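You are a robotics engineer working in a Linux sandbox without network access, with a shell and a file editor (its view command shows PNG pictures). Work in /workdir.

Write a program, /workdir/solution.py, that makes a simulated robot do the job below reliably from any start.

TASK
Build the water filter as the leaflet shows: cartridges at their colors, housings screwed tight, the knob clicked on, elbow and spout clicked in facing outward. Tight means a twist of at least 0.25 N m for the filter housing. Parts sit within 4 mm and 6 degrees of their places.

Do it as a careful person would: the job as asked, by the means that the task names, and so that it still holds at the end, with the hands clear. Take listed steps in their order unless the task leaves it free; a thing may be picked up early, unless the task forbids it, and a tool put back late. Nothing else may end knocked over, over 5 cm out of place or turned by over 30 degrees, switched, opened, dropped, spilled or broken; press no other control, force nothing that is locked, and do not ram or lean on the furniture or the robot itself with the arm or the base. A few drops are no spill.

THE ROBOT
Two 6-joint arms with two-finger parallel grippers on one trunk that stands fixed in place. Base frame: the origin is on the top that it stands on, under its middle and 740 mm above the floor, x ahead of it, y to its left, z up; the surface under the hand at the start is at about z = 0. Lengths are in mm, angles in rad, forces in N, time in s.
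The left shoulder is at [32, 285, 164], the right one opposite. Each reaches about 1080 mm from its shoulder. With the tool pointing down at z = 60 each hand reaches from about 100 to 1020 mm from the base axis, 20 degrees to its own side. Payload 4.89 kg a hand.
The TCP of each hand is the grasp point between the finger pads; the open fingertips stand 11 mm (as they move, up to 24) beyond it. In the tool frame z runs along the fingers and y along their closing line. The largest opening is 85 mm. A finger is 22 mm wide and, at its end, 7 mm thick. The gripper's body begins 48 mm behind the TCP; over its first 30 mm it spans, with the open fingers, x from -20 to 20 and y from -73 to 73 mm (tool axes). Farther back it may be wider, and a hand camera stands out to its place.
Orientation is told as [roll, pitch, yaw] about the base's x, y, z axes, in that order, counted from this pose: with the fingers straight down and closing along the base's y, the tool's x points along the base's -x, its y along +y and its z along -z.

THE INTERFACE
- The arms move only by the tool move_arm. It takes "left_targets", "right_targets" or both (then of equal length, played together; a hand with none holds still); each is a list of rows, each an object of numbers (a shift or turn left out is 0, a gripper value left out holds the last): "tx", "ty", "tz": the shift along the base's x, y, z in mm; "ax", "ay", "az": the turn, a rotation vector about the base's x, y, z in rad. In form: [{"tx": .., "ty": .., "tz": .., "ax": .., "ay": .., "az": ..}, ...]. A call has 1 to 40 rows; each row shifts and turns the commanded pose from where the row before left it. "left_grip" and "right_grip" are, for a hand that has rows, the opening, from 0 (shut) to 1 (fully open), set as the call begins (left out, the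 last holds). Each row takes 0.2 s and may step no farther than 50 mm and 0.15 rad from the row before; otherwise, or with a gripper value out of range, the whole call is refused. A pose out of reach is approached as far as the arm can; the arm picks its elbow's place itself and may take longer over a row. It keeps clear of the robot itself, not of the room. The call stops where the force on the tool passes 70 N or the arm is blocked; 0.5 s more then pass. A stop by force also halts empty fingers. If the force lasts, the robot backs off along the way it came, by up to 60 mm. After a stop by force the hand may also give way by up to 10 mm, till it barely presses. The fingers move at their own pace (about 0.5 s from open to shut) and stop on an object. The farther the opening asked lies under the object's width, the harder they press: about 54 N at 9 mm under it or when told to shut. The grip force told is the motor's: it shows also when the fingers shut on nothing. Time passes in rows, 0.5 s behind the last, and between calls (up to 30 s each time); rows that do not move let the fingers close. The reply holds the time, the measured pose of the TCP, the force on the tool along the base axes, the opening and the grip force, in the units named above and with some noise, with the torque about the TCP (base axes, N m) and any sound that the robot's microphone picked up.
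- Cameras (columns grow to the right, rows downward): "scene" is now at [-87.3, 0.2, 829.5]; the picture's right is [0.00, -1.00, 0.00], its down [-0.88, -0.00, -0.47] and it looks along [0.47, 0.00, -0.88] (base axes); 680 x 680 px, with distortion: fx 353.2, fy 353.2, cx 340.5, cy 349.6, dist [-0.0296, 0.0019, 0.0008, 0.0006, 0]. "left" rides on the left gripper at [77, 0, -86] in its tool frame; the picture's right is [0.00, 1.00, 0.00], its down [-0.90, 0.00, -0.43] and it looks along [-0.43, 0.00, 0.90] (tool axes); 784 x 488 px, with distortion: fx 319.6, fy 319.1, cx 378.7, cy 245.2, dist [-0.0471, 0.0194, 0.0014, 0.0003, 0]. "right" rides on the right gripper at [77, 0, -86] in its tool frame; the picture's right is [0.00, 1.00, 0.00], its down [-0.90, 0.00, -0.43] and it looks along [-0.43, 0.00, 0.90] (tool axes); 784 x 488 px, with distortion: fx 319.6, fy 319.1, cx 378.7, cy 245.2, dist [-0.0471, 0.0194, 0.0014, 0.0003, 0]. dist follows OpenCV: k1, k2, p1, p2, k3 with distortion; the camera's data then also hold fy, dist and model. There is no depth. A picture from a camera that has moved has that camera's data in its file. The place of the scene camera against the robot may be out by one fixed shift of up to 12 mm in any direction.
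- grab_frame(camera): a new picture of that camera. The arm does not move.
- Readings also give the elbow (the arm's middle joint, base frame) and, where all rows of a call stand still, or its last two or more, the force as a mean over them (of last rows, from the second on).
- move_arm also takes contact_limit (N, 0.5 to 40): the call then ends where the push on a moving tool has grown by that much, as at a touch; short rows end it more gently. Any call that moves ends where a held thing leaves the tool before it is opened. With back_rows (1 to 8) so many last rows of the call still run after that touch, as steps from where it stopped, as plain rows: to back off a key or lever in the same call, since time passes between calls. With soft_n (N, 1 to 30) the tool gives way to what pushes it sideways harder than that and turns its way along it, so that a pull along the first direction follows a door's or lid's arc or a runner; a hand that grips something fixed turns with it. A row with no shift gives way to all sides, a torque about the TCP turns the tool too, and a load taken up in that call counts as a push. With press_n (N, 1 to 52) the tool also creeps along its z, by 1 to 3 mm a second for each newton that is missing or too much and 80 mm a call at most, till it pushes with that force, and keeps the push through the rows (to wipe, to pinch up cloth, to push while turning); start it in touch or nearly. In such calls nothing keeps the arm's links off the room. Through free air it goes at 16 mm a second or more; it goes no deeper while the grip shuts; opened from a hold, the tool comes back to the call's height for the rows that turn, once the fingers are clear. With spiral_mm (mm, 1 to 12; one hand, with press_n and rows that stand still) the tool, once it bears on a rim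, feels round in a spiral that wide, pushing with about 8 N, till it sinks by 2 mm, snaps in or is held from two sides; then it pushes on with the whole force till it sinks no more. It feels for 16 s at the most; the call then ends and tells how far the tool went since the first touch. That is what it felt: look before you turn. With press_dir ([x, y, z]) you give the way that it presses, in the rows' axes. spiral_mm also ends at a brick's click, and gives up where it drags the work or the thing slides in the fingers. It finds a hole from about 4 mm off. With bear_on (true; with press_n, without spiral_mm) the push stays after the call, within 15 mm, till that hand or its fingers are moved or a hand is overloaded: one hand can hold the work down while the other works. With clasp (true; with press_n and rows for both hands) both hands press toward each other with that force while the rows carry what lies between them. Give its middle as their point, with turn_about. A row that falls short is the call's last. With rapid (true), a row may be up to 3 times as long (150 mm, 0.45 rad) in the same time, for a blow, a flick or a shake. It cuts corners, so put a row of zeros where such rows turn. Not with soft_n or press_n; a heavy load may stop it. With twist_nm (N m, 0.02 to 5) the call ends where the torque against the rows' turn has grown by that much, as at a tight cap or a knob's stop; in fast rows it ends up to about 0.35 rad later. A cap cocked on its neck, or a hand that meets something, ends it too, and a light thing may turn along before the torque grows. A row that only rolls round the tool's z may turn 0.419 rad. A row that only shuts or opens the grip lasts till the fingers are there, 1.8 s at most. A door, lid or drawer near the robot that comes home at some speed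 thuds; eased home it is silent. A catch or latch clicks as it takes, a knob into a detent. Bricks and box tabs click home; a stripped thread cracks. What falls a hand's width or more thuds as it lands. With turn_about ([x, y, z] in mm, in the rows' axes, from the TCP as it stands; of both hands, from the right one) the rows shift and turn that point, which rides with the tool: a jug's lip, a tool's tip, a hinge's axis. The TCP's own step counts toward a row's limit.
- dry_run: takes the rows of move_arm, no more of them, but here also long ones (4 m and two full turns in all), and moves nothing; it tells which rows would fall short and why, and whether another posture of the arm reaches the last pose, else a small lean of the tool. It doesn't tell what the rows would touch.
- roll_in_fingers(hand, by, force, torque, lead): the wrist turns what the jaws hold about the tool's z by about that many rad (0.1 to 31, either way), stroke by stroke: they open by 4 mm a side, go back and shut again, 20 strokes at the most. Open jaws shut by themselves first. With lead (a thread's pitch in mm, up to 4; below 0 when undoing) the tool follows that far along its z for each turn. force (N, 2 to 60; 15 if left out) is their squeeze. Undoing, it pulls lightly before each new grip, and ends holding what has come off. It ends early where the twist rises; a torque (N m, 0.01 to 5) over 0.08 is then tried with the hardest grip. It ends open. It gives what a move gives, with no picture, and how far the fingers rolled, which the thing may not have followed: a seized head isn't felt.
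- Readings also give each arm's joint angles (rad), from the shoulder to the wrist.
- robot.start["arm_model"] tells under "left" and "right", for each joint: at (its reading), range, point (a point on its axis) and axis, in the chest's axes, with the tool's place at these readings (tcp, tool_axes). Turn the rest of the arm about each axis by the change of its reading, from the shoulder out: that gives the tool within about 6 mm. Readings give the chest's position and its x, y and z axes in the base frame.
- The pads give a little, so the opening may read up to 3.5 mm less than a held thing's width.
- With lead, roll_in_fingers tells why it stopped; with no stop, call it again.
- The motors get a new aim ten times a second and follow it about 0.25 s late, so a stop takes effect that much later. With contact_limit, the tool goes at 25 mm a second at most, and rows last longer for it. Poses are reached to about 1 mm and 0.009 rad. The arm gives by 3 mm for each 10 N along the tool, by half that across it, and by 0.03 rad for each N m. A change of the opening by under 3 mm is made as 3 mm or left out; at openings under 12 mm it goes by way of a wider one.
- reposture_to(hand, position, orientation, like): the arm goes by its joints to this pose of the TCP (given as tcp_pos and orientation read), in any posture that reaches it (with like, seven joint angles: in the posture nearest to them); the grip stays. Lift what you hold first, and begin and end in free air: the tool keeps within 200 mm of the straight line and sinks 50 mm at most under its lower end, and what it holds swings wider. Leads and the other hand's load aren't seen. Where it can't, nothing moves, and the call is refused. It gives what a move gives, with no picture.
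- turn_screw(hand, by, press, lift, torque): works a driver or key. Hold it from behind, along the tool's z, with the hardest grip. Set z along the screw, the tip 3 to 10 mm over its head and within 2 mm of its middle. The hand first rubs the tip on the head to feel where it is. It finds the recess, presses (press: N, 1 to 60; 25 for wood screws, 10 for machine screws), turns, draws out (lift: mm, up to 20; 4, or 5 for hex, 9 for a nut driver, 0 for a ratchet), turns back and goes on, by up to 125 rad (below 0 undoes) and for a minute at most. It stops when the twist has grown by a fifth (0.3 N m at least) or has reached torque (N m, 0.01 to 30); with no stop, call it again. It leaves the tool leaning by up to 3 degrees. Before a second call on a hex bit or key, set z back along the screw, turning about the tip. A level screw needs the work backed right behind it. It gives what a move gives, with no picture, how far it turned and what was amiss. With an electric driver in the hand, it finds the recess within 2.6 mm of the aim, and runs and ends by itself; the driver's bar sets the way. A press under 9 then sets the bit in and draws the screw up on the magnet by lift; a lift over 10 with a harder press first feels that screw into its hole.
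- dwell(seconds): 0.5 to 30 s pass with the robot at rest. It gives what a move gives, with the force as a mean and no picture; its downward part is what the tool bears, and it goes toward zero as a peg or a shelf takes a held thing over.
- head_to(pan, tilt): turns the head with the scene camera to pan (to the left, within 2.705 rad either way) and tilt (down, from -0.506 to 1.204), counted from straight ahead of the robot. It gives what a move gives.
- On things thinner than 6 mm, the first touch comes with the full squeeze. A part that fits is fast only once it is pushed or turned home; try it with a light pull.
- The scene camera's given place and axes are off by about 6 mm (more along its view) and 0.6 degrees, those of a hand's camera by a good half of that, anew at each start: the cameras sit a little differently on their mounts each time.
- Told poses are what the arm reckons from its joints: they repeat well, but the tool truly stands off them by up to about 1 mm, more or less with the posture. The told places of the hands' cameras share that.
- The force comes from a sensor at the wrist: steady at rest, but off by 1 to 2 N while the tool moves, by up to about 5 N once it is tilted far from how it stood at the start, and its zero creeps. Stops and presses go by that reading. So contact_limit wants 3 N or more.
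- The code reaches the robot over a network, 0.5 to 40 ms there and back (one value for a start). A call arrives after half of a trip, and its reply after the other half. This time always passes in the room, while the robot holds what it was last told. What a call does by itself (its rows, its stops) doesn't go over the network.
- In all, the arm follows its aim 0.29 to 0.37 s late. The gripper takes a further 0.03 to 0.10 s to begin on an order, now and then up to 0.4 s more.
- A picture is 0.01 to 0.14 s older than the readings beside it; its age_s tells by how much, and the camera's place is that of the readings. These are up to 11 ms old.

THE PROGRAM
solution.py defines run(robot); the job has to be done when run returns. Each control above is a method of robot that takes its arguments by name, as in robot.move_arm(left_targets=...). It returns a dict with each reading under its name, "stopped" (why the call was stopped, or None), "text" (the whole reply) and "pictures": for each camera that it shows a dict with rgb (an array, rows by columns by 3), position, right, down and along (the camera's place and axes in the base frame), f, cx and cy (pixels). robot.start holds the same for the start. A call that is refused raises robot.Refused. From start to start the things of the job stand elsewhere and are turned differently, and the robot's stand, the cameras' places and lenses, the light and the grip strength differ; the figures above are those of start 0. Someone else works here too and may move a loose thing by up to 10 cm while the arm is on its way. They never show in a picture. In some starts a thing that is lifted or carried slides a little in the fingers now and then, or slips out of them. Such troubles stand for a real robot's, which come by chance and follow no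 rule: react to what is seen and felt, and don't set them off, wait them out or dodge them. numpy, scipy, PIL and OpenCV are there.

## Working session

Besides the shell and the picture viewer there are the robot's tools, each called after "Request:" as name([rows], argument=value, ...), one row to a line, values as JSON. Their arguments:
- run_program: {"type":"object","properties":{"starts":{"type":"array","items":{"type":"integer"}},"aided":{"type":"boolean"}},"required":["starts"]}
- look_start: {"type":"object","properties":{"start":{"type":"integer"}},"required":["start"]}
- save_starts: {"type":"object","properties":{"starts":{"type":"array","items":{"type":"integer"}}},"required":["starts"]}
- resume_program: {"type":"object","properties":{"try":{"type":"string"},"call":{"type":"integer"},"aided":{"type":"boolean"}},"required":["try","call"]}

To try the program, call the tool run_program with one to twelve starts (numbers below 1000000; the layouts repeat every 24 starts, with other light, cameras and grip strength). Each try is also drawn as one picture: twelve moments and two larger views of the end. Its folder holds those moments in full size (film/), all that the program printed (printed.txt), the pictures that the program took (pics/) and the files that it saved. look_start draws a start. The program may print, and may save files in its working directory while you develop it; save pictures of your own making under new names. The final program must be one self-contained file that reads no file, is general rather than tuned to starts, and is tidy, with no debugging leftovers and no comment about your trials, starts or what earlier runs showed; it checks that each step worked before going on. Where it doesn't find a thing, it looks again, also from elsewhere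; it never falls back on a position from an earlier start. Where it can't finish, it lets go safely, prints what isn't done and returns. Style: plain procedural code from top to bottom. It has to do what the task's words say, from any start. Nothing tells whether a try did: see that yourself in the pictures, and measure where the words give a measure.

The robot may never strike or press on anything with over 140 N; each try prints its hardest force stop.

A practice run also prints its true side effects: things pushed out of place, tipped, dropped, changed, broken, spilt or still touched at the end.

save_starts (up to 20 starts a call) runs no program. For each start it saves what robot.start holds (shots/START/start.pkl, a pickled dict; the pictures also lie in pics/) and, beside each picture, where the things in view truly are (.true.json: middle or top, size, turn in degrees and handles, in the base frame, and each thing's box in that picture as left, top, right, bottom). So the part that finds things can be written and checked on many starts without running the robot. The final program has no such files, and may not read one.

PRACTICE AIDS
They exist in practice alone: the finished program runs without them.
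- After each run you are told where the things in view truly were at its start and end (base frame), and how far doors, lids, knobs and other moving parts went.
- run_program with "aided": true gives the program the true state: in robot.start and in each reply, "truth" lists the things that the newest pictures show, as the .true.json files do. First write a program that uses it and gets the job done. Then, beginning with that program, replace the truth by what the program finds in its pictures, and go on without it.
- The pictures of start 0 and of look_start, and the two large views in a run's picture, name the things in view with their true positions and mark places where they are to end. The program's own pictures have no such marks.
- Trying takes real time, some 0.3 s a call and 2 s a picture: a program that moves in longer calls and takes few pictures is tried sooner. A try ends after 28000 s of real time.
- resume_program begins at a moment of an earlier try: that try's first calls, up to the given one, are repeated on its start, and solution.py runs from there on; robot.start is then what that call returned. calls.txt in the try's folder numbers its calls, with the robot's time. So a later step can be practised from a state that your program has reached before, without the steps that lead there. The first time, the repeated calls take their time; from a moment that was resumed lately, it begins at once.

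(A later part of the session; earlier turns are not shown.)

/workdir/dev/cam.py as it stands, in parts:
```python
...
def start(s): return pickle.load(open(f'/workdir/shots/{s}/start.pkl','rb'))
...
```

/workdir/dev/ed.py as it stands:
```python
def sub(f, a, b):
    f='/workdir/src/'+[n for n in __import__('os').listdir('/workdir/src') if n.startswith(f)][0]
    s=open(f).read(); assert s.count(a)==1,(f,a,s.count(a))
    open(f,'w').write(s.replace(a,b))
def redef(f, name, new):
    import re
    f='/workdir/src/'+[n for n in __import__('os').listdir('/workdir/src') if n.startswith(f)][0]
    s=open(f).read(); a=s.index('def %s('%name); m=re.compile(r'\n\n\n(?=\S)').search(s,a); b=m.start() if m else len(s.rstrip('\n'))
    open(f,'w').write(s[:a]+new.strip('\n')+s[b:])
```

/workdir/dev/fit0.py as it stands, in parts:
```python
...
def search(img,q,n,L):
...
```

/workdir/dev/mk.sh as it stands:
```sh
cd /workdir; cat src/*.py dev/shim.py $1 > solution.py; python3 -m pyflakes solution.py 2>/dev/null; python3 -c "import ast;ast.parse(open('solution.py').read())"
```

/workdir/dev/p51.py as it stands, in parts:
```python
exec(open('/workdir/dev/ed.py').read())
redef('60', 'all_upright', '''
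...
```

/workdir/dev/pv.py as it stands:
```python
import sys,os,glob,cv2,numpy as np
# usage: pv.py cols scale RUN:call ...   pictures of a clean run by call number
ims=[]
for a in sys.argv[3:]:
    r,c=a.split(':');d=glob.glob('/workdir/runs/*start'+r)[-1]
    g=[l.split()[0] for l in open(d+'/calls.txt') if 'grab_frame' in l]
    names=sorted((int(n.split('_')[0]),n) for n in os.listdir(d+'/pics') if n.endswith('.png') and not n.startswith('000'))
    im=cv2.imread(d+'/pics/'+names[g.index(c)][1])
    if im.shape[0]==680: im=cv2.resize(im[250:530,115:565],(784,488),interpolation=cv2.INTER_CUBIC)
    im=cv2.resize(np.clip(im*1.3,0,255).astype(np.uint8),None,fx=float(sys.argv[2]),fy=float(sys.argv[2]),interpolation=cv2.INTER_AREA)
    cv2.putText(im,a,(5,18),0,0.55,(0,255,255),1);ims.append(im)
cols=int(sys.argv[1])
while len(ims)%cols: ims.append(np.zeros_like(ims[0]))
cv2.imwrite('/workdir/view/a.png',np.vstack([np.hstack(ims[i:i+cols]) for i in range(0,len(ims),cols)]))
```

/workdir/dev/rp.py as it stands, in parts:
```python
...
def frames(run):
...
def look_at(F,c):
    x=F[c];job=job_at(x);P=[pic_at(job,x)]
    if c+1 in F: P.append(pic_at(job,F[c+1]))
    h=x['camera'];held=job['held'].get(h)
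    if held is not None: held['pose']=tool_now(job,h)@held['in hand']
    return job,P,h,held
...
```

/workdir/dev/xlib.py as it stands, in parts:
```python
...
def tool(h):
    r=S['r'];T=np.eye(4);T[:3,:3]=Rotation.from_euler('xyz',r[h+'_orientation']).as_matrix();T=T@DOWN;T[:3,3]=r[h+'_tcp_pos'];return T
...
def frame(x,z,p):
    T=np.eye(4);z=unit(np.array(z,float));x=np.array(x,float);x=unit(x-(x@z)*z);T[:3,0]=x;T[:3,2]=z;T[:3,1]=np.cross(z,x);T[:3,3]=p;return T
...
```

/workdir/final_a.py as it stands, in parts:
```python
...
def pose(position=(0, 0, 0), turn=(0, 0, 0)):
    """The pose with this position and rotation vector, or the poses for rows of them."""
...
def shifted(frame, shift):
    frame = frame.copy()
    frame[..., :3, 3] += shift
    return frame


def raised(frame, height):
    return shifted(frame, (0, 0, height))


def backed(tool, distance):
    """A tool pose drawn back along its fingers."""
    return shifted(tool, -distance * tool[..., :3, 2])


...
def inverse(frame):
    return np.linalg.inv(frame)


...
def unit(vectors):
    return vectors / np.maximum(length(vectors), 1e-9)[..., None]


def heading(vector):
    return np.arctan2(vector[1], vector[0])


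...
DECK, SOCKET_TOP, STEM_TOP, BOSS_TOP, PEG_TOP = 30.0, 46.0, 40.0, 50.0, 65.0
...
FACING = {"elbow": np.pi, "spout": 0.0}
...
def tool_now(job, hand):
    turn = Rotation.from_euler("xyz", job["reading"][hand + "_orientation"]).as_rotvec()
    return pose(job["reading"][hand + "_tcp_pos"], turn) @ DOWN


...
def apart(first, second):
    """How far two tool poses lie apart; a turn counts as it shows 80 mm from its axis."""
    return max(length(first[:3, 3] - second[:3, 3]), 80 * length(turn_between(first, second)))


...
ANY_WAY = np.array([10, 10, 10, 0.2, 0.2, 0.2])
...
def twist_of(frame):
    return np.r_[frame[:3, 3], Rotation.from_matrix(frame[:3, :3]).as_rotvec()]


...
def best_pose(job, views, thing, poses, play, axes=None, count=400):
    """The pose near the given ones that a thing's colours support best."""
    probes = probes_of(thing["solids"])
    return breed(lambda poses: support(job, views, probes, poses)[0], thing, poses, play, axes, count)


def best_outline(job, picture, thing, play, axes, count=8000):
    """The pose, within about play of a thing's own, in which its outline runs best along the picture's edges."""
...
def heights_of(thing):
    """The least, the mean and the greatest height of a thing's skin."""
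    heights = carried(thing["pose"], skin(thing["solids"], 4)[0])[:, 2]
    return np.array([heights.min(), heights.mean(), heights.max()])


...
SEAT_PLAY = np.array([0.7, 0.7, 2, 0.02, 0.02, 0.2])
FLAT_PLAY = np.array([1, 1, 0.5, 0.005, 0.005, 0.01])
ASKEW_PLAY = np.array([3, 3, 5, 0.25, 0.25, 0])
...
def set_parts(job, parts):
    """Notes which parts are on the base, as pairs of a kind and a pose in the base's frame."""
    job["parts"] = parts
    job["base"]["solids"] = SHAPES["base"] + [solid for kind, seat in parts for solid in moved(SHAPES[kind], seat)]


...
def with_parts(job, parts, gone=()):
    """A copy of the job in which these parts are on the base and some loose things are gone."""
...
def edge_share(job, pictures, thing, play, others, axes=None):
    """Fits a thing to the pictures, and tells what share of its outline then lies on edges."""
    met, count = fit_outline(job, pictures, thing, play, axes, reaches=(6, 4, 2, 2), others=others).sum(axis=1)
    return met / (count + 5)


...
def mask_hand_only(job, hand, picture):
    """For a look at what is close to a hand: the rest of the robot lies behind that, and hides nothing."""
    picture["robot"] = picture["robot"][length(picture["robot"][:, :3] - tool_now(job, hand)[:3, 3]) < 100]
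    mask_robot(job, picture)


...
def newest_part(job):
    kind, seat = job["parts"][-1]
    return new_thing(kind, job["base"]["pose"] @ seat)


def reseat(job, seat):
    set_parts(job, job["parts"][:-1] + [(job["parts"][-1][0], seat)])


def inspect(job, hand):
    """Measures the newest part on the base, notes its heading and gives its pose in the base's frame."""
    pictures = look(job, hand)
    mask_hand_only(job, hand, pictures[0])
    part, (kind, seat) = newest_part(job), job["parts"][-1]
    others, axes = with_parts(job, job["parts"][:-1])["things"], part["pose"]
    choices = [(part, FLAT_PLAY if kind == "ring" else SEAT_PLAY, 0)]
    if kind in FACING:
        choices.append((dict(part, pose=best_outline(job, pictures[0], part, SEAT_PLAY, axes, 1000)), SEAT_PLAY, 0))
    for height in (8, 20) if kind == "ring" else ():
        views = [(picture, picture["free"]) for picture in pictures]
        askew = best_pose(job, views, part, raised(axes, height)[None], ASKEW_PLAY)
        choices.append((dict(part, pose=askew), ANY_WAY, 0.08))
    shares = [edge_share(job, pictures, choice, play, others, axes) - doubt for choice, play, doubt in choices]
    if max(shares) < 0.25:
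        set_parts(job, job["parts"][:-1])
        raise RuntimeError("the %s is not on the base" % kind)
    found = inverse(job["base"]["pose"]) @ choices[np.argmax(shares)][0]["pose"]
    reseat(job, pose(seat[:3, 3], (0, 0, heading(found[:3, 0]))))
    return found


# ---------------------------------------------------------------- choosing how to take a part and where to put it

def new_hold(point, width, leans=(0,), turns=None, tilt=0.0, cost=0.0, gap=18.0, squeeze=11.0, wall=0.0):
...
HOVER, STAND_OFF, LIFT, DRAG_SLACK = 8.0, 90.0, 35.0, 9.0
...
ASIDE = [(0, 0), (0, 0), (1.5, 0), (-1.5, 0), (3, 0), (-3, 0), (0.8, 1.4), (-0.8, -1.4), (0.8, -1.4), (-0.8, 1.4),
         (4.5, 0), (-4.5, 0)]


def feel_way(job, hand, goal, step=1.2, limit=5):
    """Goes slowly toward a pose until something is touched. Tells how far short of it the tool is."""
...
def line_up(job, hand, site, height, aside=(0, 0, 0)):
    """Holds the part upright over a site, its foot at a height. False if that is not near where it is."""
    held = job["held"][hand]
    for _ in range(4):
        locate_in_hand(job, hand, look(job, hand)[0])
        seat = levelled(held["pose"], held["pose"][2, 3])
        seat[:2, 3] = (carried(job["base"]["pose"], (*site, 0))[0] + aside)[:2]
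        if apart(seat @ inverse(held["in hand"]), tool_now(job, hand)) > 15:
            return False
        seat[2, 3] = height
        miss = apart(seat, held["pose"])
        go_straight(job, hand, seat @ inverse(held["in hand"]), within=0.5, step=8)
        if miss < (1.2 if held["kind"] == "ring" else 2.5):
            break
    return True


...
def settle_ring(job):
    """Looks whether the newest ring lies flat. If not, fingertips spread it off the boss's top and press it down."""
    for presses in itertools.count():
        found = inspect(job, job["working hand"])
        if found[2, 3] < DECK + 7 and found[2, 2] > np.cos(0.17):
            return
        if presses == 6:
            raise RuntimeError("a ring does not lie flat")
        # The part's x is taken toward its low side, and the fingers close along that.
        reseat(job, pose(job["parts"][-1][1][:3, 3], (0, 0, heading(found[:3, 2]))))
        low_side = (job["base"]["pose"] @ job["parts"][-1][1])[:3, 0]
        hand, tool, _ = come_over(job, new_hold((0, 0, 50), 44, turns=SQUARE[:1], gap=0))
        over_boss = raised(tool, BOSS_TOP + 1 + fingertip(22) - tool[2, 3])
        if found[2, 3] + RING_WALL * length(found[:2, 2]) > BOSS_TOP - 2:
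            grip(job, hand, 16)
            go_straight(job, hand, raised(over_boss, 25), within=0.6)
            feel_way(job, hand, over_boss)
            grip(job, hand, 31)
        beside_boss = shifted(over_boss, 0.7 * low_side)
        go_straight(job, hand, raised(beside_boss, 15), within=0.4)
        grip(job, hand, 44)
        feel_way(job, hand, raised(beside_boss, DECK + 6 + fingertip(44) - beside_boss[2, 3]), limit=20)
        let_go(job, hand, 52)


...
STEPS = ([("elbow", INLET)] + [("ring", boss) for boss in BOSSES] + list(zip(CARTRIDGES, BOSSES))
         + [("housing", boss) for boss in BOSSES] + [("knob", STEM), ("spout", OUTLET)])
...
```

View /workdir/view/a.png

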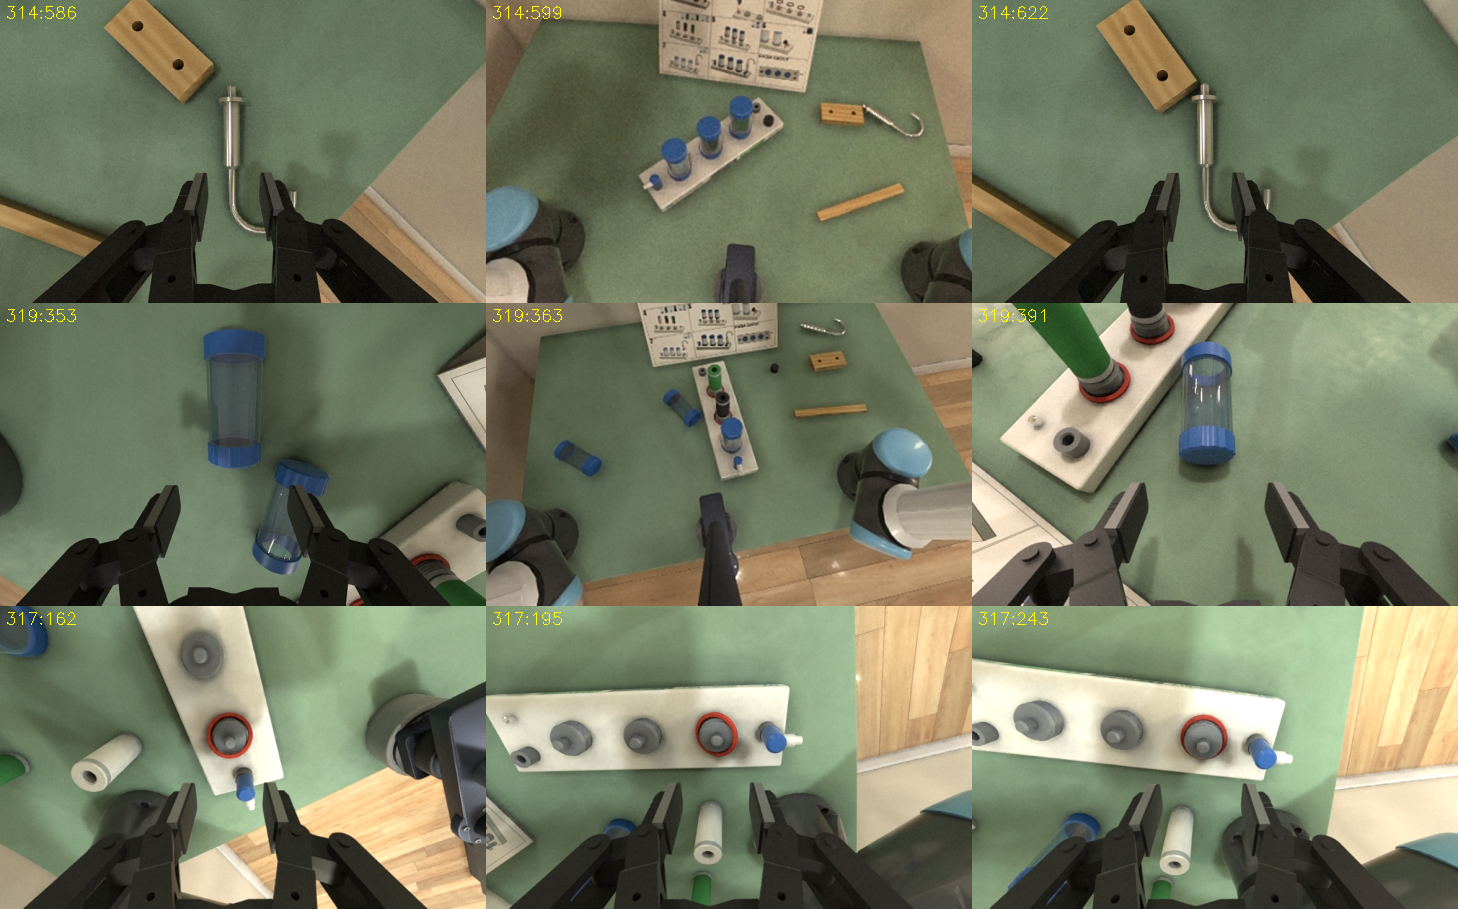

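```bash
cd /workdir && python3 - <<'EOF'
import os,glob,cv2,numpy as np
d='/workdir/runs/056_start317'
g=[l.split()[0] for l in open(d+'/calls.txt') if 'grab_frame' in l]
names=sorted((int(n.split('_')[0]),n) for n in os.listdir(d+'/pics') if n.endswith('.png') and not n.startswith('000'))
ims=[]
for c in '146 152 159 162 175 178 192 195 210 213 226 229 243 265 306'.split():
    im=cv2.imread(d+'/pics/'+names[g.index(c)][1]);f=im.astype(float)
    m=(f[...,2]>1.9*f[...,1])&(f[...,2]>70);n,lab,st,ce=cv2.connectedComponentsWithStats(cv2.dilate(m.astype(np.uint8),np.ones((15,15))))
    k=1+np.argmax(st[1:,4]);x,y=st[k,:2]+st[k,2:4]/2
    im=cv2.resize(cv2.getRectSubPix(np.clip(im*1.3,0,255).astype(np.uint8),(130,130),(float(x),float(y))),None,fx=2.2,fy=2.2,interpolation=cv2.INTER_CUBIC)
    cv2.putText(im,c,(5,18),0,0.55,(255,0,0),1);ims.append(im)
cv2.imwrite('/workdir/view/a.png',np.vstack([np.hstack(ims[i:i+5]) for i in range(0,15,5)]))
EOF
```

```text
(no output)
```

View /workdir/view/a.png

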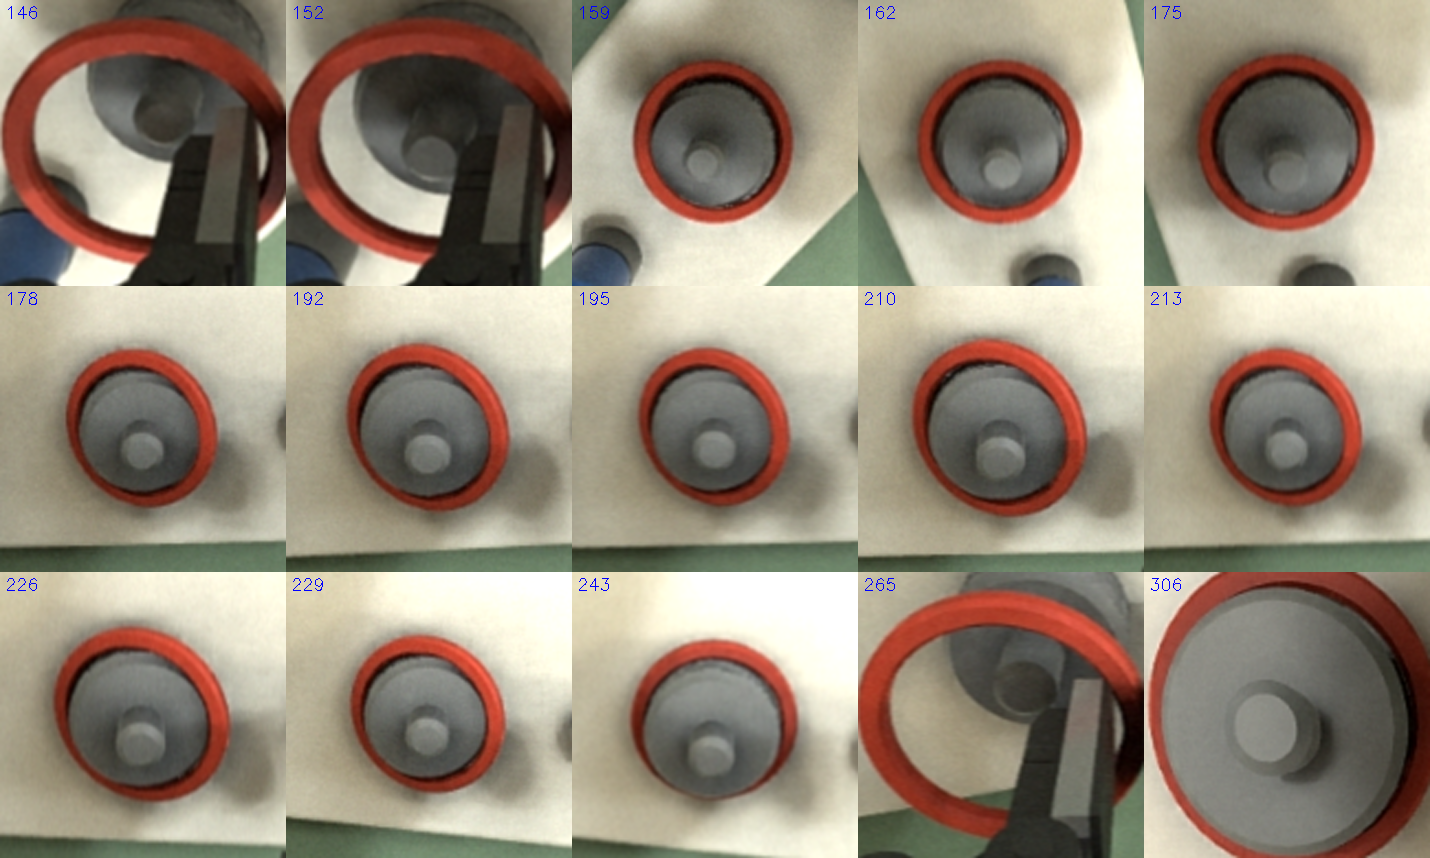

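```bash
cd /workdir; cat > dev/x10.py <<'EOF'

class Enough(Exception): pass
_do_step, _run = do_step, run
def do_step(job, step):
    _do_step(job, step)
    if STEPS.index(step) == 1: raise Enough
def run(robot):
    try: _run(robot)
    except Enough: print('stopped after the first ring')
EOF
sh dev/mk.sh dev/x10.py
```

```text
(no output)
```

Request:
run_program(starts=[317], aided=true)

```text
start 317: the program ran to its end; ended at 445 s after 194 calls; force stops 0; side effects: none; picture: runs/057_start317/film.png
truly, at the start (base frame, mm): water filter base middle [230.0, 174.0, 33.0], turned -15.0 degrees; seal ring middle [154.0, -95.0, 15.0], turned -62.0 degrees; white filter cartridge middle [190.0, 339.0, 45.0], turned 64.0 degrees; seal ring middle [194.0, -169.0, 15.0], turned -62.0 degrees; black filter cartridge middle [248.0, 626.0, 45.0], turned -155.0 degrees; seal ring middle [233.0, -244.0, 15.0], turned -62.0 degrees; green filter cartridge middle [263.0, 506.0, 45.0], turned -148.0 degrees; filter housing middle [360.0, 338.0, 57.0], turned -63.0 degrees; filter housing middle [471.0, 468.0, 28.0], turned -5.0 degrees; filter housing middle [512.0, 375.0, 28.0], turned -1.0 degrees; inlet elbow middle [425.0, -94.0, 9.0], turned -91.0 degrees; flow knob middle [294.0, -102.0, 11.0], turned -180.0 degrees; filter spout middle [598.0, -242.0, 10.0], turned 48.0 degrees; water filter leaflet middle [636.0, 103.0, 133.0], turned -89.0 degrees; spout holder middle [447.0, -245.0, 11.0], turned -90.0 degrees; seal rest middle [194.0, -169.0, 6.0], turned -62.0 degrees
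truly, at the end (base frame, mm): water filter base middle [230.0, 174.0, 33.0], turned -15.0 degrees; seal ring middle [154.0, -95.0, 15.0], turned -62.0 degrees; white filter cartridge middle [190.0, 339.0, 45.0], turned 64.0 degrees; seal ring middle [194.0, -169.0, 15.0], turned -62.0 degrees; black filter cartridge middle [321.0, -399.0, 45.0], turned -39.0 degrees; seal ring middle [132.0, 201.0, 33.0], turned -140.0 degrees; green filter cartridge middle [263.0, 506.0, 45.0], turned -148.0 degrees; filter housing middle [360.0, 338.0, 57.0], turned -63.0 degrees; filter housing middle [242.0, -2.0, 28.0], turned -51.0 degrees; inlet elbow middle [65.0, 219.0, 55.0], turned -16.0 degrees; flow knob middle [294.0, -102.0, 11.0], turned -180.0 degrees; filter spout middle [598.0, -242.0, 10.0], turned 48.0 degrees; seal rest middle [194.0, -169.0, 6.0], turned -62.0 degrees
stopped after the first ring
```

```bash
cd /workdir && cp final_a.py solution.py; sed -n '/== step 1 /,$p' runs/057_start317/log.txt | grep -v "  base" | cut -c1-200; grep -h -c "inspect ring" runs/05[45]*/log.txt | tr '\n' ' '
```

```text
 129 == step 1 ring 336.8
 129 fetch ring right [ 231.58 -245.04   12.  ] lie [ 0. -0. -1.] merit 8.4
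 132       truth elbow [65.0, 219.0, 55.0] tilt 0 yaw -16.0
 133   locate ring True 0.86 1223 0.77
 138   feel [0.37 0.84 3.23] [-0.8, 0.5, 0.9] stopped in row 28 (right hand): the forc
 140   closed ring 7.5 56.8
 141   feel [ 0.17 -0.26  0.33] [-0.2, 0.2, 0.3] 
 143       truth elbow [65.0, 219.0, 55.0] tilt 0 yaw -16.0
 143   held [0.8 0.8 0.8] 0 [-0.21  0.3  -0.73  0.12  0.05 -0.03]
 143   line up [ -0.81   0.74 -36.46]
 148       truth elbow [65.0, 219.0, 55.0] tilt 0 yaw -16.0
 148   held [0.83 0.83 0.83] 0 [0.05 0.19 0.06 0.08 0.   0.01]
 148   line up [-1.05  0.51  0.03]
 153   feel [ 0.4 -0.6  1. ] [-0.6, 0.6, 0.2] 
 154       truth elbow [65.0, 219.0, 55.0] tilt 0 yaw -16.0
 154   held [0.8  0.8  0.81] 0 [-0.61 -0.02 -0.38  0.1  -0.01  1.41]
 154   line up [ 0.15  0.6  -1.26]
 159       truth elbow [65.0, 219.0, 55.0] tilt 0 yaw -16.0
 159   held [0.83 0.82 0.81] 0 [ 0.15  0.05  0.34  0.04  0.04 -0.51]
 159   line up [0.16 0.17 0.58]
 166       truth ring [134.0, 201.0, 43.0] tilt 20 yaw -134.0
 166   inspect ring [0.37 0.67 0.6 ] [ 0.08  0.34 -0.21 -0.   -0.01  0.  ] [-0.2   0.35  9.07 18.75  3.59  2.22] [ 0.1   0.32  9.71 19.25  4.01 -0.86]
 169       truth ring [134.0, 201.0, 43.0] tilt 20 yaw -134.0
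 169   inspect ring [0.4  0.72 0.69] [ 0.41  2.08 -0.23 -0.03  0.05  0.  ] [-0.45  0.21  8.76  1.94 18.19  0.8 ] [-0.5  -0.75 11.59  2.28 18.21  4.33]
 173   feel [-1.5   0.26 11.49] [-3.6, -1.4, 3.9] stopped in row 26 (right hand): the forc
 176       truth ring [134.0, 200.0, 43.0] tilt 20 yaw -140.0
 176   inspect ring [0.54 0.53 0.54] [-0.09  0.66  0.1  -0.01  0.03 -0.  ] [ 0.31 -1.63 14.77 17.98  5.4  -3.61] [ 0.33 -1.48 14.34 17.95  5.56  0.2 ]
 179       truth ring [134.0, 200.0, 43.0] tilt 20 yaw -140.0
 179   inspect ring [0.51 0.79 0.77] [ 0.53  1.84 -0.26 -0.03  0.05 -0.  ] [-0.45 -0.43 11.38  4.82 18.59  0.65] [-0.47 -1.33 14.1   5.3  18.63  4.41]
 184   feel [ 0.06 -0.    0.35] [-1.0, -0.3, 1.1] 
 191   feel [-0.43  0.3  -0.41] [-0.2, 0.2, 1.2] 
 194       truth ring [132.0, 201.0, 33.0] tilt 0 yaw -140.0
 194   inspect ring [0.81 0.79 0.8 ] [-0.84 -0.6  -0.31  0.06  0.04  0.  ] [-0.9  -1.5   2.36  5.41 -0.05  5.04] [-0.9  -1.69  2.83  5.33 -0.19  6.33]
5 7 5 11 3 5 3 3 7 11 5 3 3 5 3 9 5 
```

```bash
cd /workdir && cat > dev/r1.py <<'EOF'
import glob,re,sys
for d in sorted(sum([glob.glob('/workdir/runs/%s*'%p) for p in sys.argv[1:]],[])):
    try: L=open(d+'/log.txt').read().split('\n')
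    except OSError: continue
    cur=None;tr=None
    def flush():
        if cur and (len(cur)>2 or 't0 ' not in cur[1] or 1): print(' | '.join(cur))
    for l in L:
        m=re.search(r'== step (\d+) (\S+)',l)
        if m:
            if cur and len(cur)>1: flush()
            cur=[d[-12:]+' s'+m[1]] if m[2]=='ring' else None;seen=False
        if cur is None: continue
        m=re.search(r'truth ring \[.*, (\S+)\] tilt (\S+)',l)
        if m: tr='z%d t%s '%(float(m[1]),m[2])
        m=re.search(r'inspect ring \[(.*?)\]',l)
        if m:
            s=[float(x) for x in m[1].split()];cur.append('%s%.2f/%.2f'%(tr,s[0],max(s[1:])));seen=True
        m=re.search(r'feel \[(.*?)\]',l)
        if m and seen: cur.append('F%.0f'%float(m[1].split()[2]))
EOF
python3 dev/r1.py 046 047 053 054 055 > /tmp/r.txt; grep -c . /tmp/r.txt; grep -E "\|.*\|" /tmp/r.txt | cut -c1-330; echo; grep -vE "\|.*\|" /tmp/r.txt | awk '{print $4,$5}' | sort | uniq -c;  grep -vE "\|.*\|" /tmp/r.txt | awk '{split($6,a,"/"); printf "%.2f:%+.2f\n", a[1],a[1]-a[2]}' | sort | tr '\n' ' '
```

```text
113
/046_start29 s1 | z43 t18 0.61/0.67 | z43 t18 0.52/0.76 | F-0 | F-0 | z33 t0 0.81/0.76
/046_start29 s3 | z42 t16 0.69/0.73 | z42 t16 0.65/0.74 | F-1 | z33 t0 0.75/0.74
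/046_start36 s3 | z42 t16 0.59/0.66 | z42 t16 0.38/0.71 | F-1 | F-1 | z33 t0 0.82/0.74
/046_start37 s1 | z43 t24 0.60/0.68 | z43 t24 0.37/0.63 | F0 | F12 | z43 t21 0.46/0.58 | z43 t21 0.46/0.71 | F-0 | F9 | z33 t0 0.79/0.76
/046_start37 s3 | z43 t21 0.49/0.70 | z43 t21 0.40/0.72 | F1 | F-1 | z33 t0 0.82/0.74
/046_start39 s1 | z43 t19 0.38/0.67 | z43 t19 0.40/0.67 | F-0 | F-0 | z33 t0 0.78/0.78
/046_start39 s2 | z43 t17 0.63/0.78 | z43 t17 0.44/0.73 | F-1 | z33 t0 0.80/0.77
/046_start39 s3 | z42 t16 0.67/0.76 | z42 t16 0.49/0.70 | F-1 | z33 t0 0.85/0.79
/046_start40 s3 | z44 t24 0.66/0.68 | z44 t24 0.43/0.64 | F-0 | F1 | z33 t0 0.84/0.79
/047_start26 s3 | z43 t20 0.34/0.72 | z43 t20 0.44/0.73 | F16 | z43 t18 0.45/0.68 | z43 t18 0.48/0.75 | F10 | z42 t16 0.39/0.69 | z42 t16 0.55/0.78 | F-1 | z33 t0 0.77/0.84 | z33 t0 0.77/0.77 | F-1 | z33 t0 0.79/0.75
/047_start44 s2 | z43 t18 0.61/0.74 | z43 t18 0.51/0.75 | F0 | z33 t0 0.76/0.75
/047_start46 s1 | z43 t19 0.68/0.72 | z43 t19 0.43/0.65 | F0 | F-0 | z33 t0 0.82/0.74
/047_start46 s3 | z42 t15 0.42/0.67 | z42 t15 0.50/0.74 | F-0 | z33 t0 0.87/0.80
/047_start47 s2 | z33 t0 0.76/0.78 | z33 t0 0.83/0.80 | F-2 | z33 t0 0.80/0.78
/047_start56 s2 | z43 t20 0.46/0.70 | z43 t20 0.38/0.74 | F-0 | F11 | z43 t19 0.49/0.58 | z43 t19 0.60/0.73 | F-1 | F-0 | z33 t0 0.72/0.76
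/047_start56 s3 | z41 t16 0.50/0.76 | z41 t16 0.56/0.77 | F-1 | z33 t0 0.78/0.75
/053_start50 s2 | z43 t161 0.30/0.68 | z43 t161 0.54/0.75 | F11 | z42 t161 0.60/0.66 | z42 t161 0.61/0.74 | F0 | F-1 | z33 t180 0.83/0.79
/053_start50 s3 | z42 t16 0.55/0.77 | z42 t16 0.50/0.75 | F-0 | z33 t0 0.81/0.77
/053_start51 s3 | z43 t17 0.68/0.74 | z43 t17 0.49/0.75 | F-1 | F-0 | z33 t0 0.75/0.78
/053_start57 s3 | z41 t16 0.46/0.70 | z41 t16 0.52/0.79 | F-1 | z33 t0 0.84/0.81
/053_start58 s2 | z43 t21 0.44/0.63 | z43 t21 0.37/0.74 | F0 | F-1 | z33 t0 0.68/0.65
/053_start58 s3 | z43 t19 0.59/0.70 | z43 t19 0.47/0.68 | F-2 | z33 t0 0.73/0.76
/053_start65 s2 | z43 t20 0.43/0.75 | z43 t20 0.44/0.70 | F0 | F14 | z42 t17 0.37/0.66 | z42 t17 0.53/0.74 | F-1 | z33 t0 0.75/0.79
/053_start65 s3 | z42 t15 0.66/0.69 | z42 t15 0.42/0.69 | F-0 | F-0 | z33 t0 0.85/0.77
054_start200 s3 | z43 t18 0.54/0.78 | z43 t18 0.51/0.77 | F-1 | F-1 | z33 t0 0.79/0.78
054_start201 s3 | z43 t21 0.54/0.67 | z43 t21 0.42/0.75 | F-1 | F12 | z43 t20 0.32/0.67 | z43 t20 0.38/0.71 | F-0 | z33 t0 0.69/0.68
054_start202 s2 | z43 t19 0.58/0.75 | z43 t19 0.49/0.76 | F-0 | z33 t0 0.85/0.78
054_start203 s2 | z43 t17 0.57/0.76 | z43 t17 0.49/0.67 | F-0 | z33 t0 0.81/0.78
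054_start203 s3 | z43 t19 0.57/0.72 | z43 t19 0.48/0.71 | F11 | z43 t20 0.49/0.62 | z43 t20 0.55/0.72 | F-0 | F15 | z43 t19 0.39/0.65 | z43 t19 0.58/0.75 | F-1 | z33 t0 0.78/0.76
054_start205 s2 | z42 t16 0.49/0.75 | z42 t16 0.57/0.73 | F-0 | F-2 | z33 t0 0.84/0.79
055_start208 s2 | z43 t19 0.63/0.77 | z43 t19 0.43/0.67 | F1 | F-0 | z33 t0 0.85/0.75
055_start208 s3 | z42 t17 0.71/0.76 | z42 t17 0.54/0.71 | F-1 | z33 t0 0.81/0.81
055_start209 s2 | z43 t19 0.57/0.72 | z43 t19 0.49/0.73 | F-0 | F-1 | z33 t0 0.83/0.78
055_start209 s3 | z43 t21 0.60/0.77 | z43 t21 0.42/0.67 | F-1 | F12 | z43 t19 0.29/0.70 | z43 t19 0.56/0.68 | F11 | z42 t18 0.65/0.76 | z42 t18 0.72/0.74 | F-1 | F-1 | z33 t0 0.70/0.74
055_start210 s2 | z43 t22 0.39/0.64 | z43 t22 0.37/0.73 | F15 | z33 t0 0.88/0.84
055_start213 s1 | z42 t15 0.60/0.74 | z42 t15 0.67/0.76 | F-2 | z33 t0 0.86/0.82
055_start215 s2 | z45 t31 0.31/0.74 | z45 t31 0.40/0.76 | F3 | F3 | z44 t27 0.34/0.56 | z44 t27 0.38/0.66 | F0 | F13 | z33 t0 0.85/0.81
055_start215 s3 | z43 t18 0.63/0.77 | z43 t18 0.58/0.73 | F0 | z33 t0 0.86/0.83
055_start229 s2 | z43 t21 0.37/0.65 | z43 t21 0.49/0.68 | F-0 | z33 t0 0.88/0.80

     72 z33 t0
      2 z33 t180
0.71:-0.02 0.72:+0.08 0.73:+0.10 0.73:-0.05 0.73:-0.06 0.75:-0.01 0.75:-0.02 0.76:-0.01 0.77:+0.04 0.77:+0.04 0.78:+0.01 0.78:+0.05 0.80:+0.03 0.80:+0.04 0.80:-0.02 0.81:+0.03 0.81:+0.04 0.81:+0.05 0.82:+0.05 0.82:+0.06 0.82:+0.06 0.83:+0.02 0.83:+0.03 0.83:+0.03 0.83:+0.03 0.83:+0.04 0.83:+0.06 0.83:+0.11 0.84:+0.02 0.84:+0.04 0.84:+0.04 0.84:+0.05 0.84:+0.06 0.84:+0.07 0.85:+0.03 0.85:+0.04 0.85:+0.05 0.85:+0.06 0.85:+0.07 0.85:+0.07 0.86:+0.02 0.86:+0.03 0.86:+0.07 0.86:+0.07 0.86:+0.07 0.86:+0.08 0.86:+0.08 0.86:+0.11 0.87:+0.06 0.87:+0.07 0.87:+0.07 0.87:+0.07 0.88:+0.07 0.88:+0.08 0.88:+0.08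 0.88:+0.08 0.88:+0.11 0.89:+0.05 0.89:+0.06 0.89:+0.07 0.89:+0.07 0.89:+0.08 0.90:+0.06 0.90:+0.09 0.90:+0.09 0.90:+0.09 0.90:+0.10 0.91:+0.06 0.92:+0.07 0.92:+0.08 0.92:+0.08 0.92:+0.09 0.93:+0.09 0.93:+0.11 
```

```bash
cd /workdir && cat > dev/r2.py <<'EOF'
import glob,re,sys,numpy as np
rows=[]
for d in sorted(sum([glob.glob('/workdir/runs/%s*'%p) for p in sys.argv[1:]],[])):
    try: L=open(d+'/log.txt').read().split('\n')
    except OSError: continue
    for l in L:
        m=re.search(r'truth ring \[.*, (\S+)\] tilt (\S+)',l)
        if m: t=min(int(m[2]),180-int(m[2]))
        if 'inspect ring' in l:
            a=[np.array(x.split(),float) for x in re.findall(r'\[(.*?)\]',l)]
            k=1+np.argmax(a[0][1:]);f=a[1+k]
            rows.append((t,np.hypot(f[3],f[4]),f[2],a[0][0]-a[0][k],d[-12:],l.split()[0]))
for name,R in ('flat',[r for r in rows if r[0]<5]),('askew',[r for r in rows if r[0]>=5]):
    print(name,len(R));print(' tilt',np.sort([r[1] for r in R]).round().astype(int));print(' height',np.sort([r[2] for r in R]).round().astype(int))
    print([(r[0],round(r[1]),round(r[2]),round(r[3],2),r[4],r[5]) for r in R if (r[1]>9 or r[2]>6)==(name=='flat')])
EOF
python3 dev/r2.py 046 047 053 054 055 057 | sed 's/np.float64//g'
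```

```text
flat 118
 tilt [ 2  2  2  2  2  2  2  2  3  3  3  3  3  3  3  3  3  3  3  3  3  3  3  3
  3  3  3  3  3  3  3  3  3  3  3  4  4  4  4  4  4  4  4  4  4  4  4  4
  4  4  4  4  4  4  4  4  4  4  4  4  4  4  4  4  4  4  4  4  4  4  4  4
  4  4  4  4  4  4  5  5  5  5  5  5  5  5  5  5  5  5  5  5  5  5  5  5
  5  5  5  5  5  5  5  5  5  5  5  5  5  5  6  6  6 28 30 30 32 35]
 height [-2 -2 -2 -2 -2 -2 -1 -1 -1 -1 -1 -1 -1  0  0  0  0  0  0  0  0  0  0  0
  1  1  1  1  1  1  1  1  1  1  1  2  2  2  2  2  2  2  2  2  2  2  2  2
  2  2  2  2  2  2  2  2  2  2  3  3  3  3  3  3  3  3  3  3  3  3  3  3
  3  3  3  3  3  3  4  4  4  4  4  4  4  4  4  4  4  4  4  4  4  5  5  5
  5  5  5  5  5  5  5  5  5  5  5  5  5  5  6  6  6  6  6  6  8  9]
[(0, 4, 6, (0.09), '/046_start36', '133'), (0, 30, 0, (0.04), '/046_start40', '207'), (0, 4, 6, (0.04), '/047_start26', '171'), (0, 32, 0, (-0.07), '/047_start26', '272'), (0, 4, 9, (-0.02), '/047_start47', '206'), (0, 35, 4, (0.04), '/047_start47', '324'), (0, 4, 6, (0.06), '/053_start51', '210'), (0, 28, 3, (0.08), '/053_start65', '296'), (0, 2, 6, (0.11), '054_start200', '96'), (0, 30, 1, (0.06), '054_start202', '203'), (0, 4, 8, (0.11), '055_start212', '178')]
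askew 104
 tilt [13 14 14 14 14 14 14 14 15 15 15 15 15 15 15 15 16 16 16 16 16 16 16 16
 16 16 16 16 16 17 17 17 17 17 17 17 17 18 18 18 18 18 18 18 18 18 18 18
 18 18 18 18 18 18 18 18 18 18 18 18 18 18 19 19 19 19 19 19 19 19 19 19
 19 19 19 20 20 20 20 20 20 20 20 20 20 20 20 21 21 21 21 21 22 23 23 24
 24 24 25 26 27 31 31 34]
 height [ 7  7  8  8  8  8  8  8  9  9  9  9  9  9  9  9  9  9  9  9  9  9  9  9
  9  9  9  9  9  9 10 10 10 10 10 10 10 10 10 10 10 10 10 10 10 10 10 10
 10 10 10 10 10 10 10 10 10 10 11 11 11 11 11 11 11 11 11 11 11 11 11 11
 11 11 11 11 11 11 12 12 12 12 12 12 12 12 12 12 13 13 13 13 13 14 14 14
 14 14 15 15 15 15 15 15]
[]
```

```bash
cd /workdir && cat > dev/r3.py <<'EOF'
exec(open('/workdir/dev/rp.py').read())
import re
out=[]
for d in sorted(sum([glob.glob('/workdir/runs/%s*'%p) for p in sys.argv[1:]],[])):
    F=frames(os.path.basename(d));first=False;fl=None
    for l in open(d+'/log.txt'):
        if 'line up' in l: first=True
        m=re.search(r'truth ring \[.*, (\S+)\] tilt (\S+)',l)
        if m: t=min(int(m[2]),180-int(m[2]))
        if 'inspect ring' in l and first:
            first=False;c=int(l.split()[0]);c=c if F[c]['camera']!='scene' else c-1;x=F[c]
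            a=[np.array(v.split(),float) for v in re.findall(r'\[(.*?)\]',l)];k=1+np.argmax(a[0][1:]);f=a[1+k]
            axes=x['job']['base']['pose']@x['job']['parts'][-1][1];tool=tool_now(dict(reading=x['before']),x['camera'])
            low=axes[:3,:3]@Rotation.from_rotvec(f[3:]/57).as_matrix()[:,2]
            radial=unit((backed(tool,-STAND_OFF)[:3,3]-axes[:3,3])*(1,1,0));cam=unit(tool[:3,0]*(1,1,0))
            if t>5: out.append((low@radial,low@cam));print(d[-8:],c,x['camera'][0],t,'low side: to fingers %.2f to camera %.2f'%tuple(unit(np.array(out[-1]))))
print(unit(np.array(out)).mean(0))
EOF
python3 dev/r3.py 046 047 054 055 057
```

```text
_start29 153 r 18 low side: to fingers 0.92 to camera 0.40
_start29 224 l 16 low side: to fingers 0.94 to camera 0.33
_start36 316 l 16 low side: to fingers 0.88 to camera 0.48
_start37 127 r 24 low side: to fingers 0.90 to camera 0.44
_start37 218 l 21 low side: to fingers 0.99 to camera 0.13
_start39 108 l 19 low side: to fingers 0.56 to camera -0.83
_start39 151 l 17 low side: to fingers 0.91 to camera 0.42
_start39 191 l 16 low side: to fingers 0.94 to camera 0.33
_start40 231 l 24 low side: to fingers 0.79 to camera 0.61
_start26 236 r 20 low side: to fingers 0.92 to camera -0.38
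_start44 210 l 18 low side: to fingers 0.99 to camera 0.15
_start46 231 l 19 low side: to fingers 0.97 to camera 0.23
_start46 300 l 15 low side: to fingers 0.84 to camera -0.55
_start56 220 l 20 low side: to fingers 0.99 to camera -0.12
_start56 294 l 16 low side: to fingers 0.87 to camera -0.50
start200 185 l 18 low side: to fingers 0.99 to camera -0.10
start201 210 l 21 low side: to fingers -0.71 to camera 0.70
start202 156 l 19 low side: to fingers 1.00 to camera 0.05
start203 212 r 17 low side: to fingers 1.00 to camera 0.01
start203 253 r 19 low side: to fingers 0.98 to camera 0.21
start205 161 r 16 low side: to fingers 1.00 to camera -0.04
start208 192 l 19 low side: to fingers 0.97 to camera 0.23
start208 238 l 17 low side: to fingers 0.93 to camera 0.37
start209 138 l 19 low side: to fingers 1.00 to camera 0.09
start209 182 l 21 low side: to fingers 0.98 to camera 0.21
start210 145 r 22 low side: to fingers 0.72 to camera -0.69
start213 107 l 15 low side: to fingers 0.99 to camera -0.11
start215 259 l 18 low side: to fingers 1.00 to camera 0.07
start229 165 r 21 low side: to fingers 0.83 to camera -0.55
start317 166 r 20 low side: to fingers 0.95 to camera -0.30
[0.87 0.04]
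```

```bash
cd /workdir && cat > /tmp/p8.py <<'EOF'
exec(open('/workdir/dev/ed.py').read())
redef('60', 'inspect', '''def inspect(job, hand):
    """Measures the newest part on the base, notes its heading and gives its pose in the base's frame."""
    pictures = look(job, hand)
    mask_hand_only(job, hand, pictures[0])
    part, (kind, seat) = newest_part(job), job["parts"][-1]
    others, axes = with_parts(job, job["parts"][:-1])["things"], part["pose"]
    choices = [(part, FLAT_PLAY if kind == "ring" else SEAT_PLAY)]
    if kind in FACING:
        choices.append((dict(part, pose=best_outline(job, pictures[0], part, SEAT_PLAY, axes, 1000)), SEAT_PLAY))
    for height in (8, 20) if kind == "ring" else ():
        views = [(picture, picture["free"]) for picture in pictures]
        askew = best_pose(job, views, part, raised(axes, height)[None], ASKEW_PLAY)
        choices.append((dict(part, pose=askew), ANY_WAY))
    shares = [edge_share(job, pictures, choice, play, others, axes) for choice, play in choices]
    # A ring looks much the same when it is tilted the other way, but it cannot reach into the deck.
    shares = [share * (heights_of(choice)[0] > DECK - 6) for share, (choice, _) in zip(shares, choices)]
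    log("  inspect", kind, np.array(shares), *[twist_of(inverse(axes) @ t[0]["pose"]) * (1, 1, 1, 57, 57, 57) for t in choices])
    if max(shares) < 0.25:
        set_parts(job, job["parts"][:-1])
        raise RuntimeError("the %s is not on the base" % kind)
    found = inverse(job["base"]["pose"]) @ choices[np.argmax(shares)][0]["pose"]
    reseat(job, pose(seat[:3, 3], (0, 0, heading(found[:3, 0]))))
    return found
''')
sub('90', 'if found[2, 3] < DECK + 7 and found[2, 2] > np.cos(0.17):', 'if found[2, 3] < DECK + 13 and found[2, 2] > np.cos(0.17):')
sub('80', '''        if apart(seat @ inverse(held["in hand"]), tool_now(job, hand)) > 15:''', '''        if held["kind"] == "ring":
            seat = shifted(seat, RING_DRIFT * unit((held["pose"] - tool_now(job, hand))[:3, 3] * (1, 1, 0)))
        if apart(seat @ inverse(held["in hand"]), tool_now(job, hand)) > 15:''')
sub('80', '''         (4.5, 0), (-4.5, 0)]
''', '''         (4.5, 0), (-4.5, 0)]
# How far a ring drifts toward the fingers as it drops over its boss.
RING_DRIFT = 0.7
''')
EOF
python3 /tmp/p8.py; cat > dev/x10.py <<'EOF'

class Enough(Exception): pass
_do_step, _run = do_step, run
def do_step(job, step):
    global RING_DRIFT
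    RING_DRIFT = (0.6, 1.2)[(STEPS.index(step) + int(job['robot'].start['left_tcp_pos'][0])) % 2]
    log('drift', RING_DRIFT)
    _do_step(job, step)
    if STEPS.index(step) == 3: raise Enough
def make_way(job): pass
def run(robot):
    try: _run(robot)
    except Enough: print('stopped after the rings')
EOF
cat > dev/r4.py <<'EOF'
exec(open('/workdir/dev/rp.py').read())
import re
log=lambda *a:None
res={}
for R in sorted(sum([glob.glob('/workdir/runs/%s*'%p) for p in sys.argv[1:]],[])):
    F=frames(os.path.basename(R))
    for l in open(R+'/log.txt'):
        m=re.search(r'truth ring \[.*, (\S+)\] tilt (\S+)',l)
        if m: t=min(int(m[2]),180-int(m[2]))
        if 'inspect ring' not in l: continue
        c=int(l.split()[0]);c=c if F[c]['camera']!='scene' else c-1
        job,P,h,held=look_at(F,c);job['base']['pose']=F[min([k for k in F if k>c+1],default=c)]['job']['base']['pose']
        look=lambda job,hand,wide=False:P
        f=inspect(job,h);res.setdefault(t>5,[]).append((round(np.degrees(np.arccos(min(f[2,2],1)))),round(f[2,3]-DECK)))
for k in res: print('askew' if k else 'flat',len(res[k]),'tilt',sorted(r[0] for r in res[k]),'height',sorted(r[1] for r in res[k]))
EOF
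(python3 dev/r4.py 046 047 057 > /tmp/a.txt 2>&1 &); python3 dev/r4.py 054 055; sleep 15; cat /tmp/a.txt
```

```text
flat 51 tilt [0, 0, 0, 0, 0, 0, 0, 0, 0, 0, 0, 0, 0, 2, 2, 2, 3, 3, 3, 3, 3, 3, 3, 3, 3, 3, 4, 4, 4, 4, 4, 4, 4, 4, 4, 4, 4, 4, 5, 5, 5, 5, 5, 5, 5, 5, 5, 5, 6, 6, 6] height [-2, -1, -1, 0, 0, 0, 0, 0, 0, 0, 0, 0, 0, 0, 0, 0, 0, 0, 0, 0, 0, 1, 1, 1, 2, 2, 2, 2, 2, 2, 2, 2, 3, 3, 3, 3, 3, 3, 3, 3, 4, 4, 4, 4, 4, 5, 5, 5, 5, 5, 5]
askew 42 tilt [14, 14, 15, 16, 16, 16, 16, 17, 17, 17, 17, 18, 18, 18, 18, 18, 18, 18, 18, 18, 18, 18, 19, 19, 19, 19, 19, 20, 20, 20, 20, 20, 20, 20, 21, 21, 21, 21, 26, 27, 31, 32] height [8, 8, 8, 9, 9, 9, 9, 9, 9, 10, 10, 10, 10, 10, 10, 10, 10, 10, 11, 11, 11, 11, 11, 11, 11, 11, 11, 11, 12, 12, 12, 12, 12, 12, 12, 13, 14, 14, 14, 14, 15, 15]
askew 42 tilt [13, 14, 14, 14, 14, 15, 15, 15, 15, 16, 16, 17, 17, 18, 18, 18, 18, 18, 18, 18, 18, 18, 18, 18, 18, 18, 19, 19, 19, 19, 19, 19, 20, 21, 21, 22, 23, 23, 24, 24, 25, 31] height [7, 8, 9, 9, 9, 9, 9, 9, 9, 9, 9, 9, 10, 10, 10, 10, 10, 10, 10, 10, 10, 10, 10, 10, 11, 11, 11, 11, 11, 11, 11, 11, 12, 12, 12, 12, 12, 13, 13, 14, 15, 15]
flat 46 tilt [0, 0, 0, 0, 0, 0, 3, 3, 3, 3, 3, 3, 3, 3, 3, 4, 4, 4, 4, 4, 4, 4, 4, 4, 4, 4, 4, 4, 4, 4, 4, 5, 5, 5, 5, 5, 5, 5, 5, 5, 5, 5, 5, 5, 5, 5] height [-2, -2, -2, -2, -1, -1, -1, 0, 0, 0, 0, 0, 0, 0, 0, 0, 0, 1, 2, 2, 2, 2, 2, 2, 2, 3, 3, 3, 3, 3, 3, 3, 3, 3, 4, 4, 4, 4, 5, 5, 5, 6, 6, 6, 7, 9]
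```

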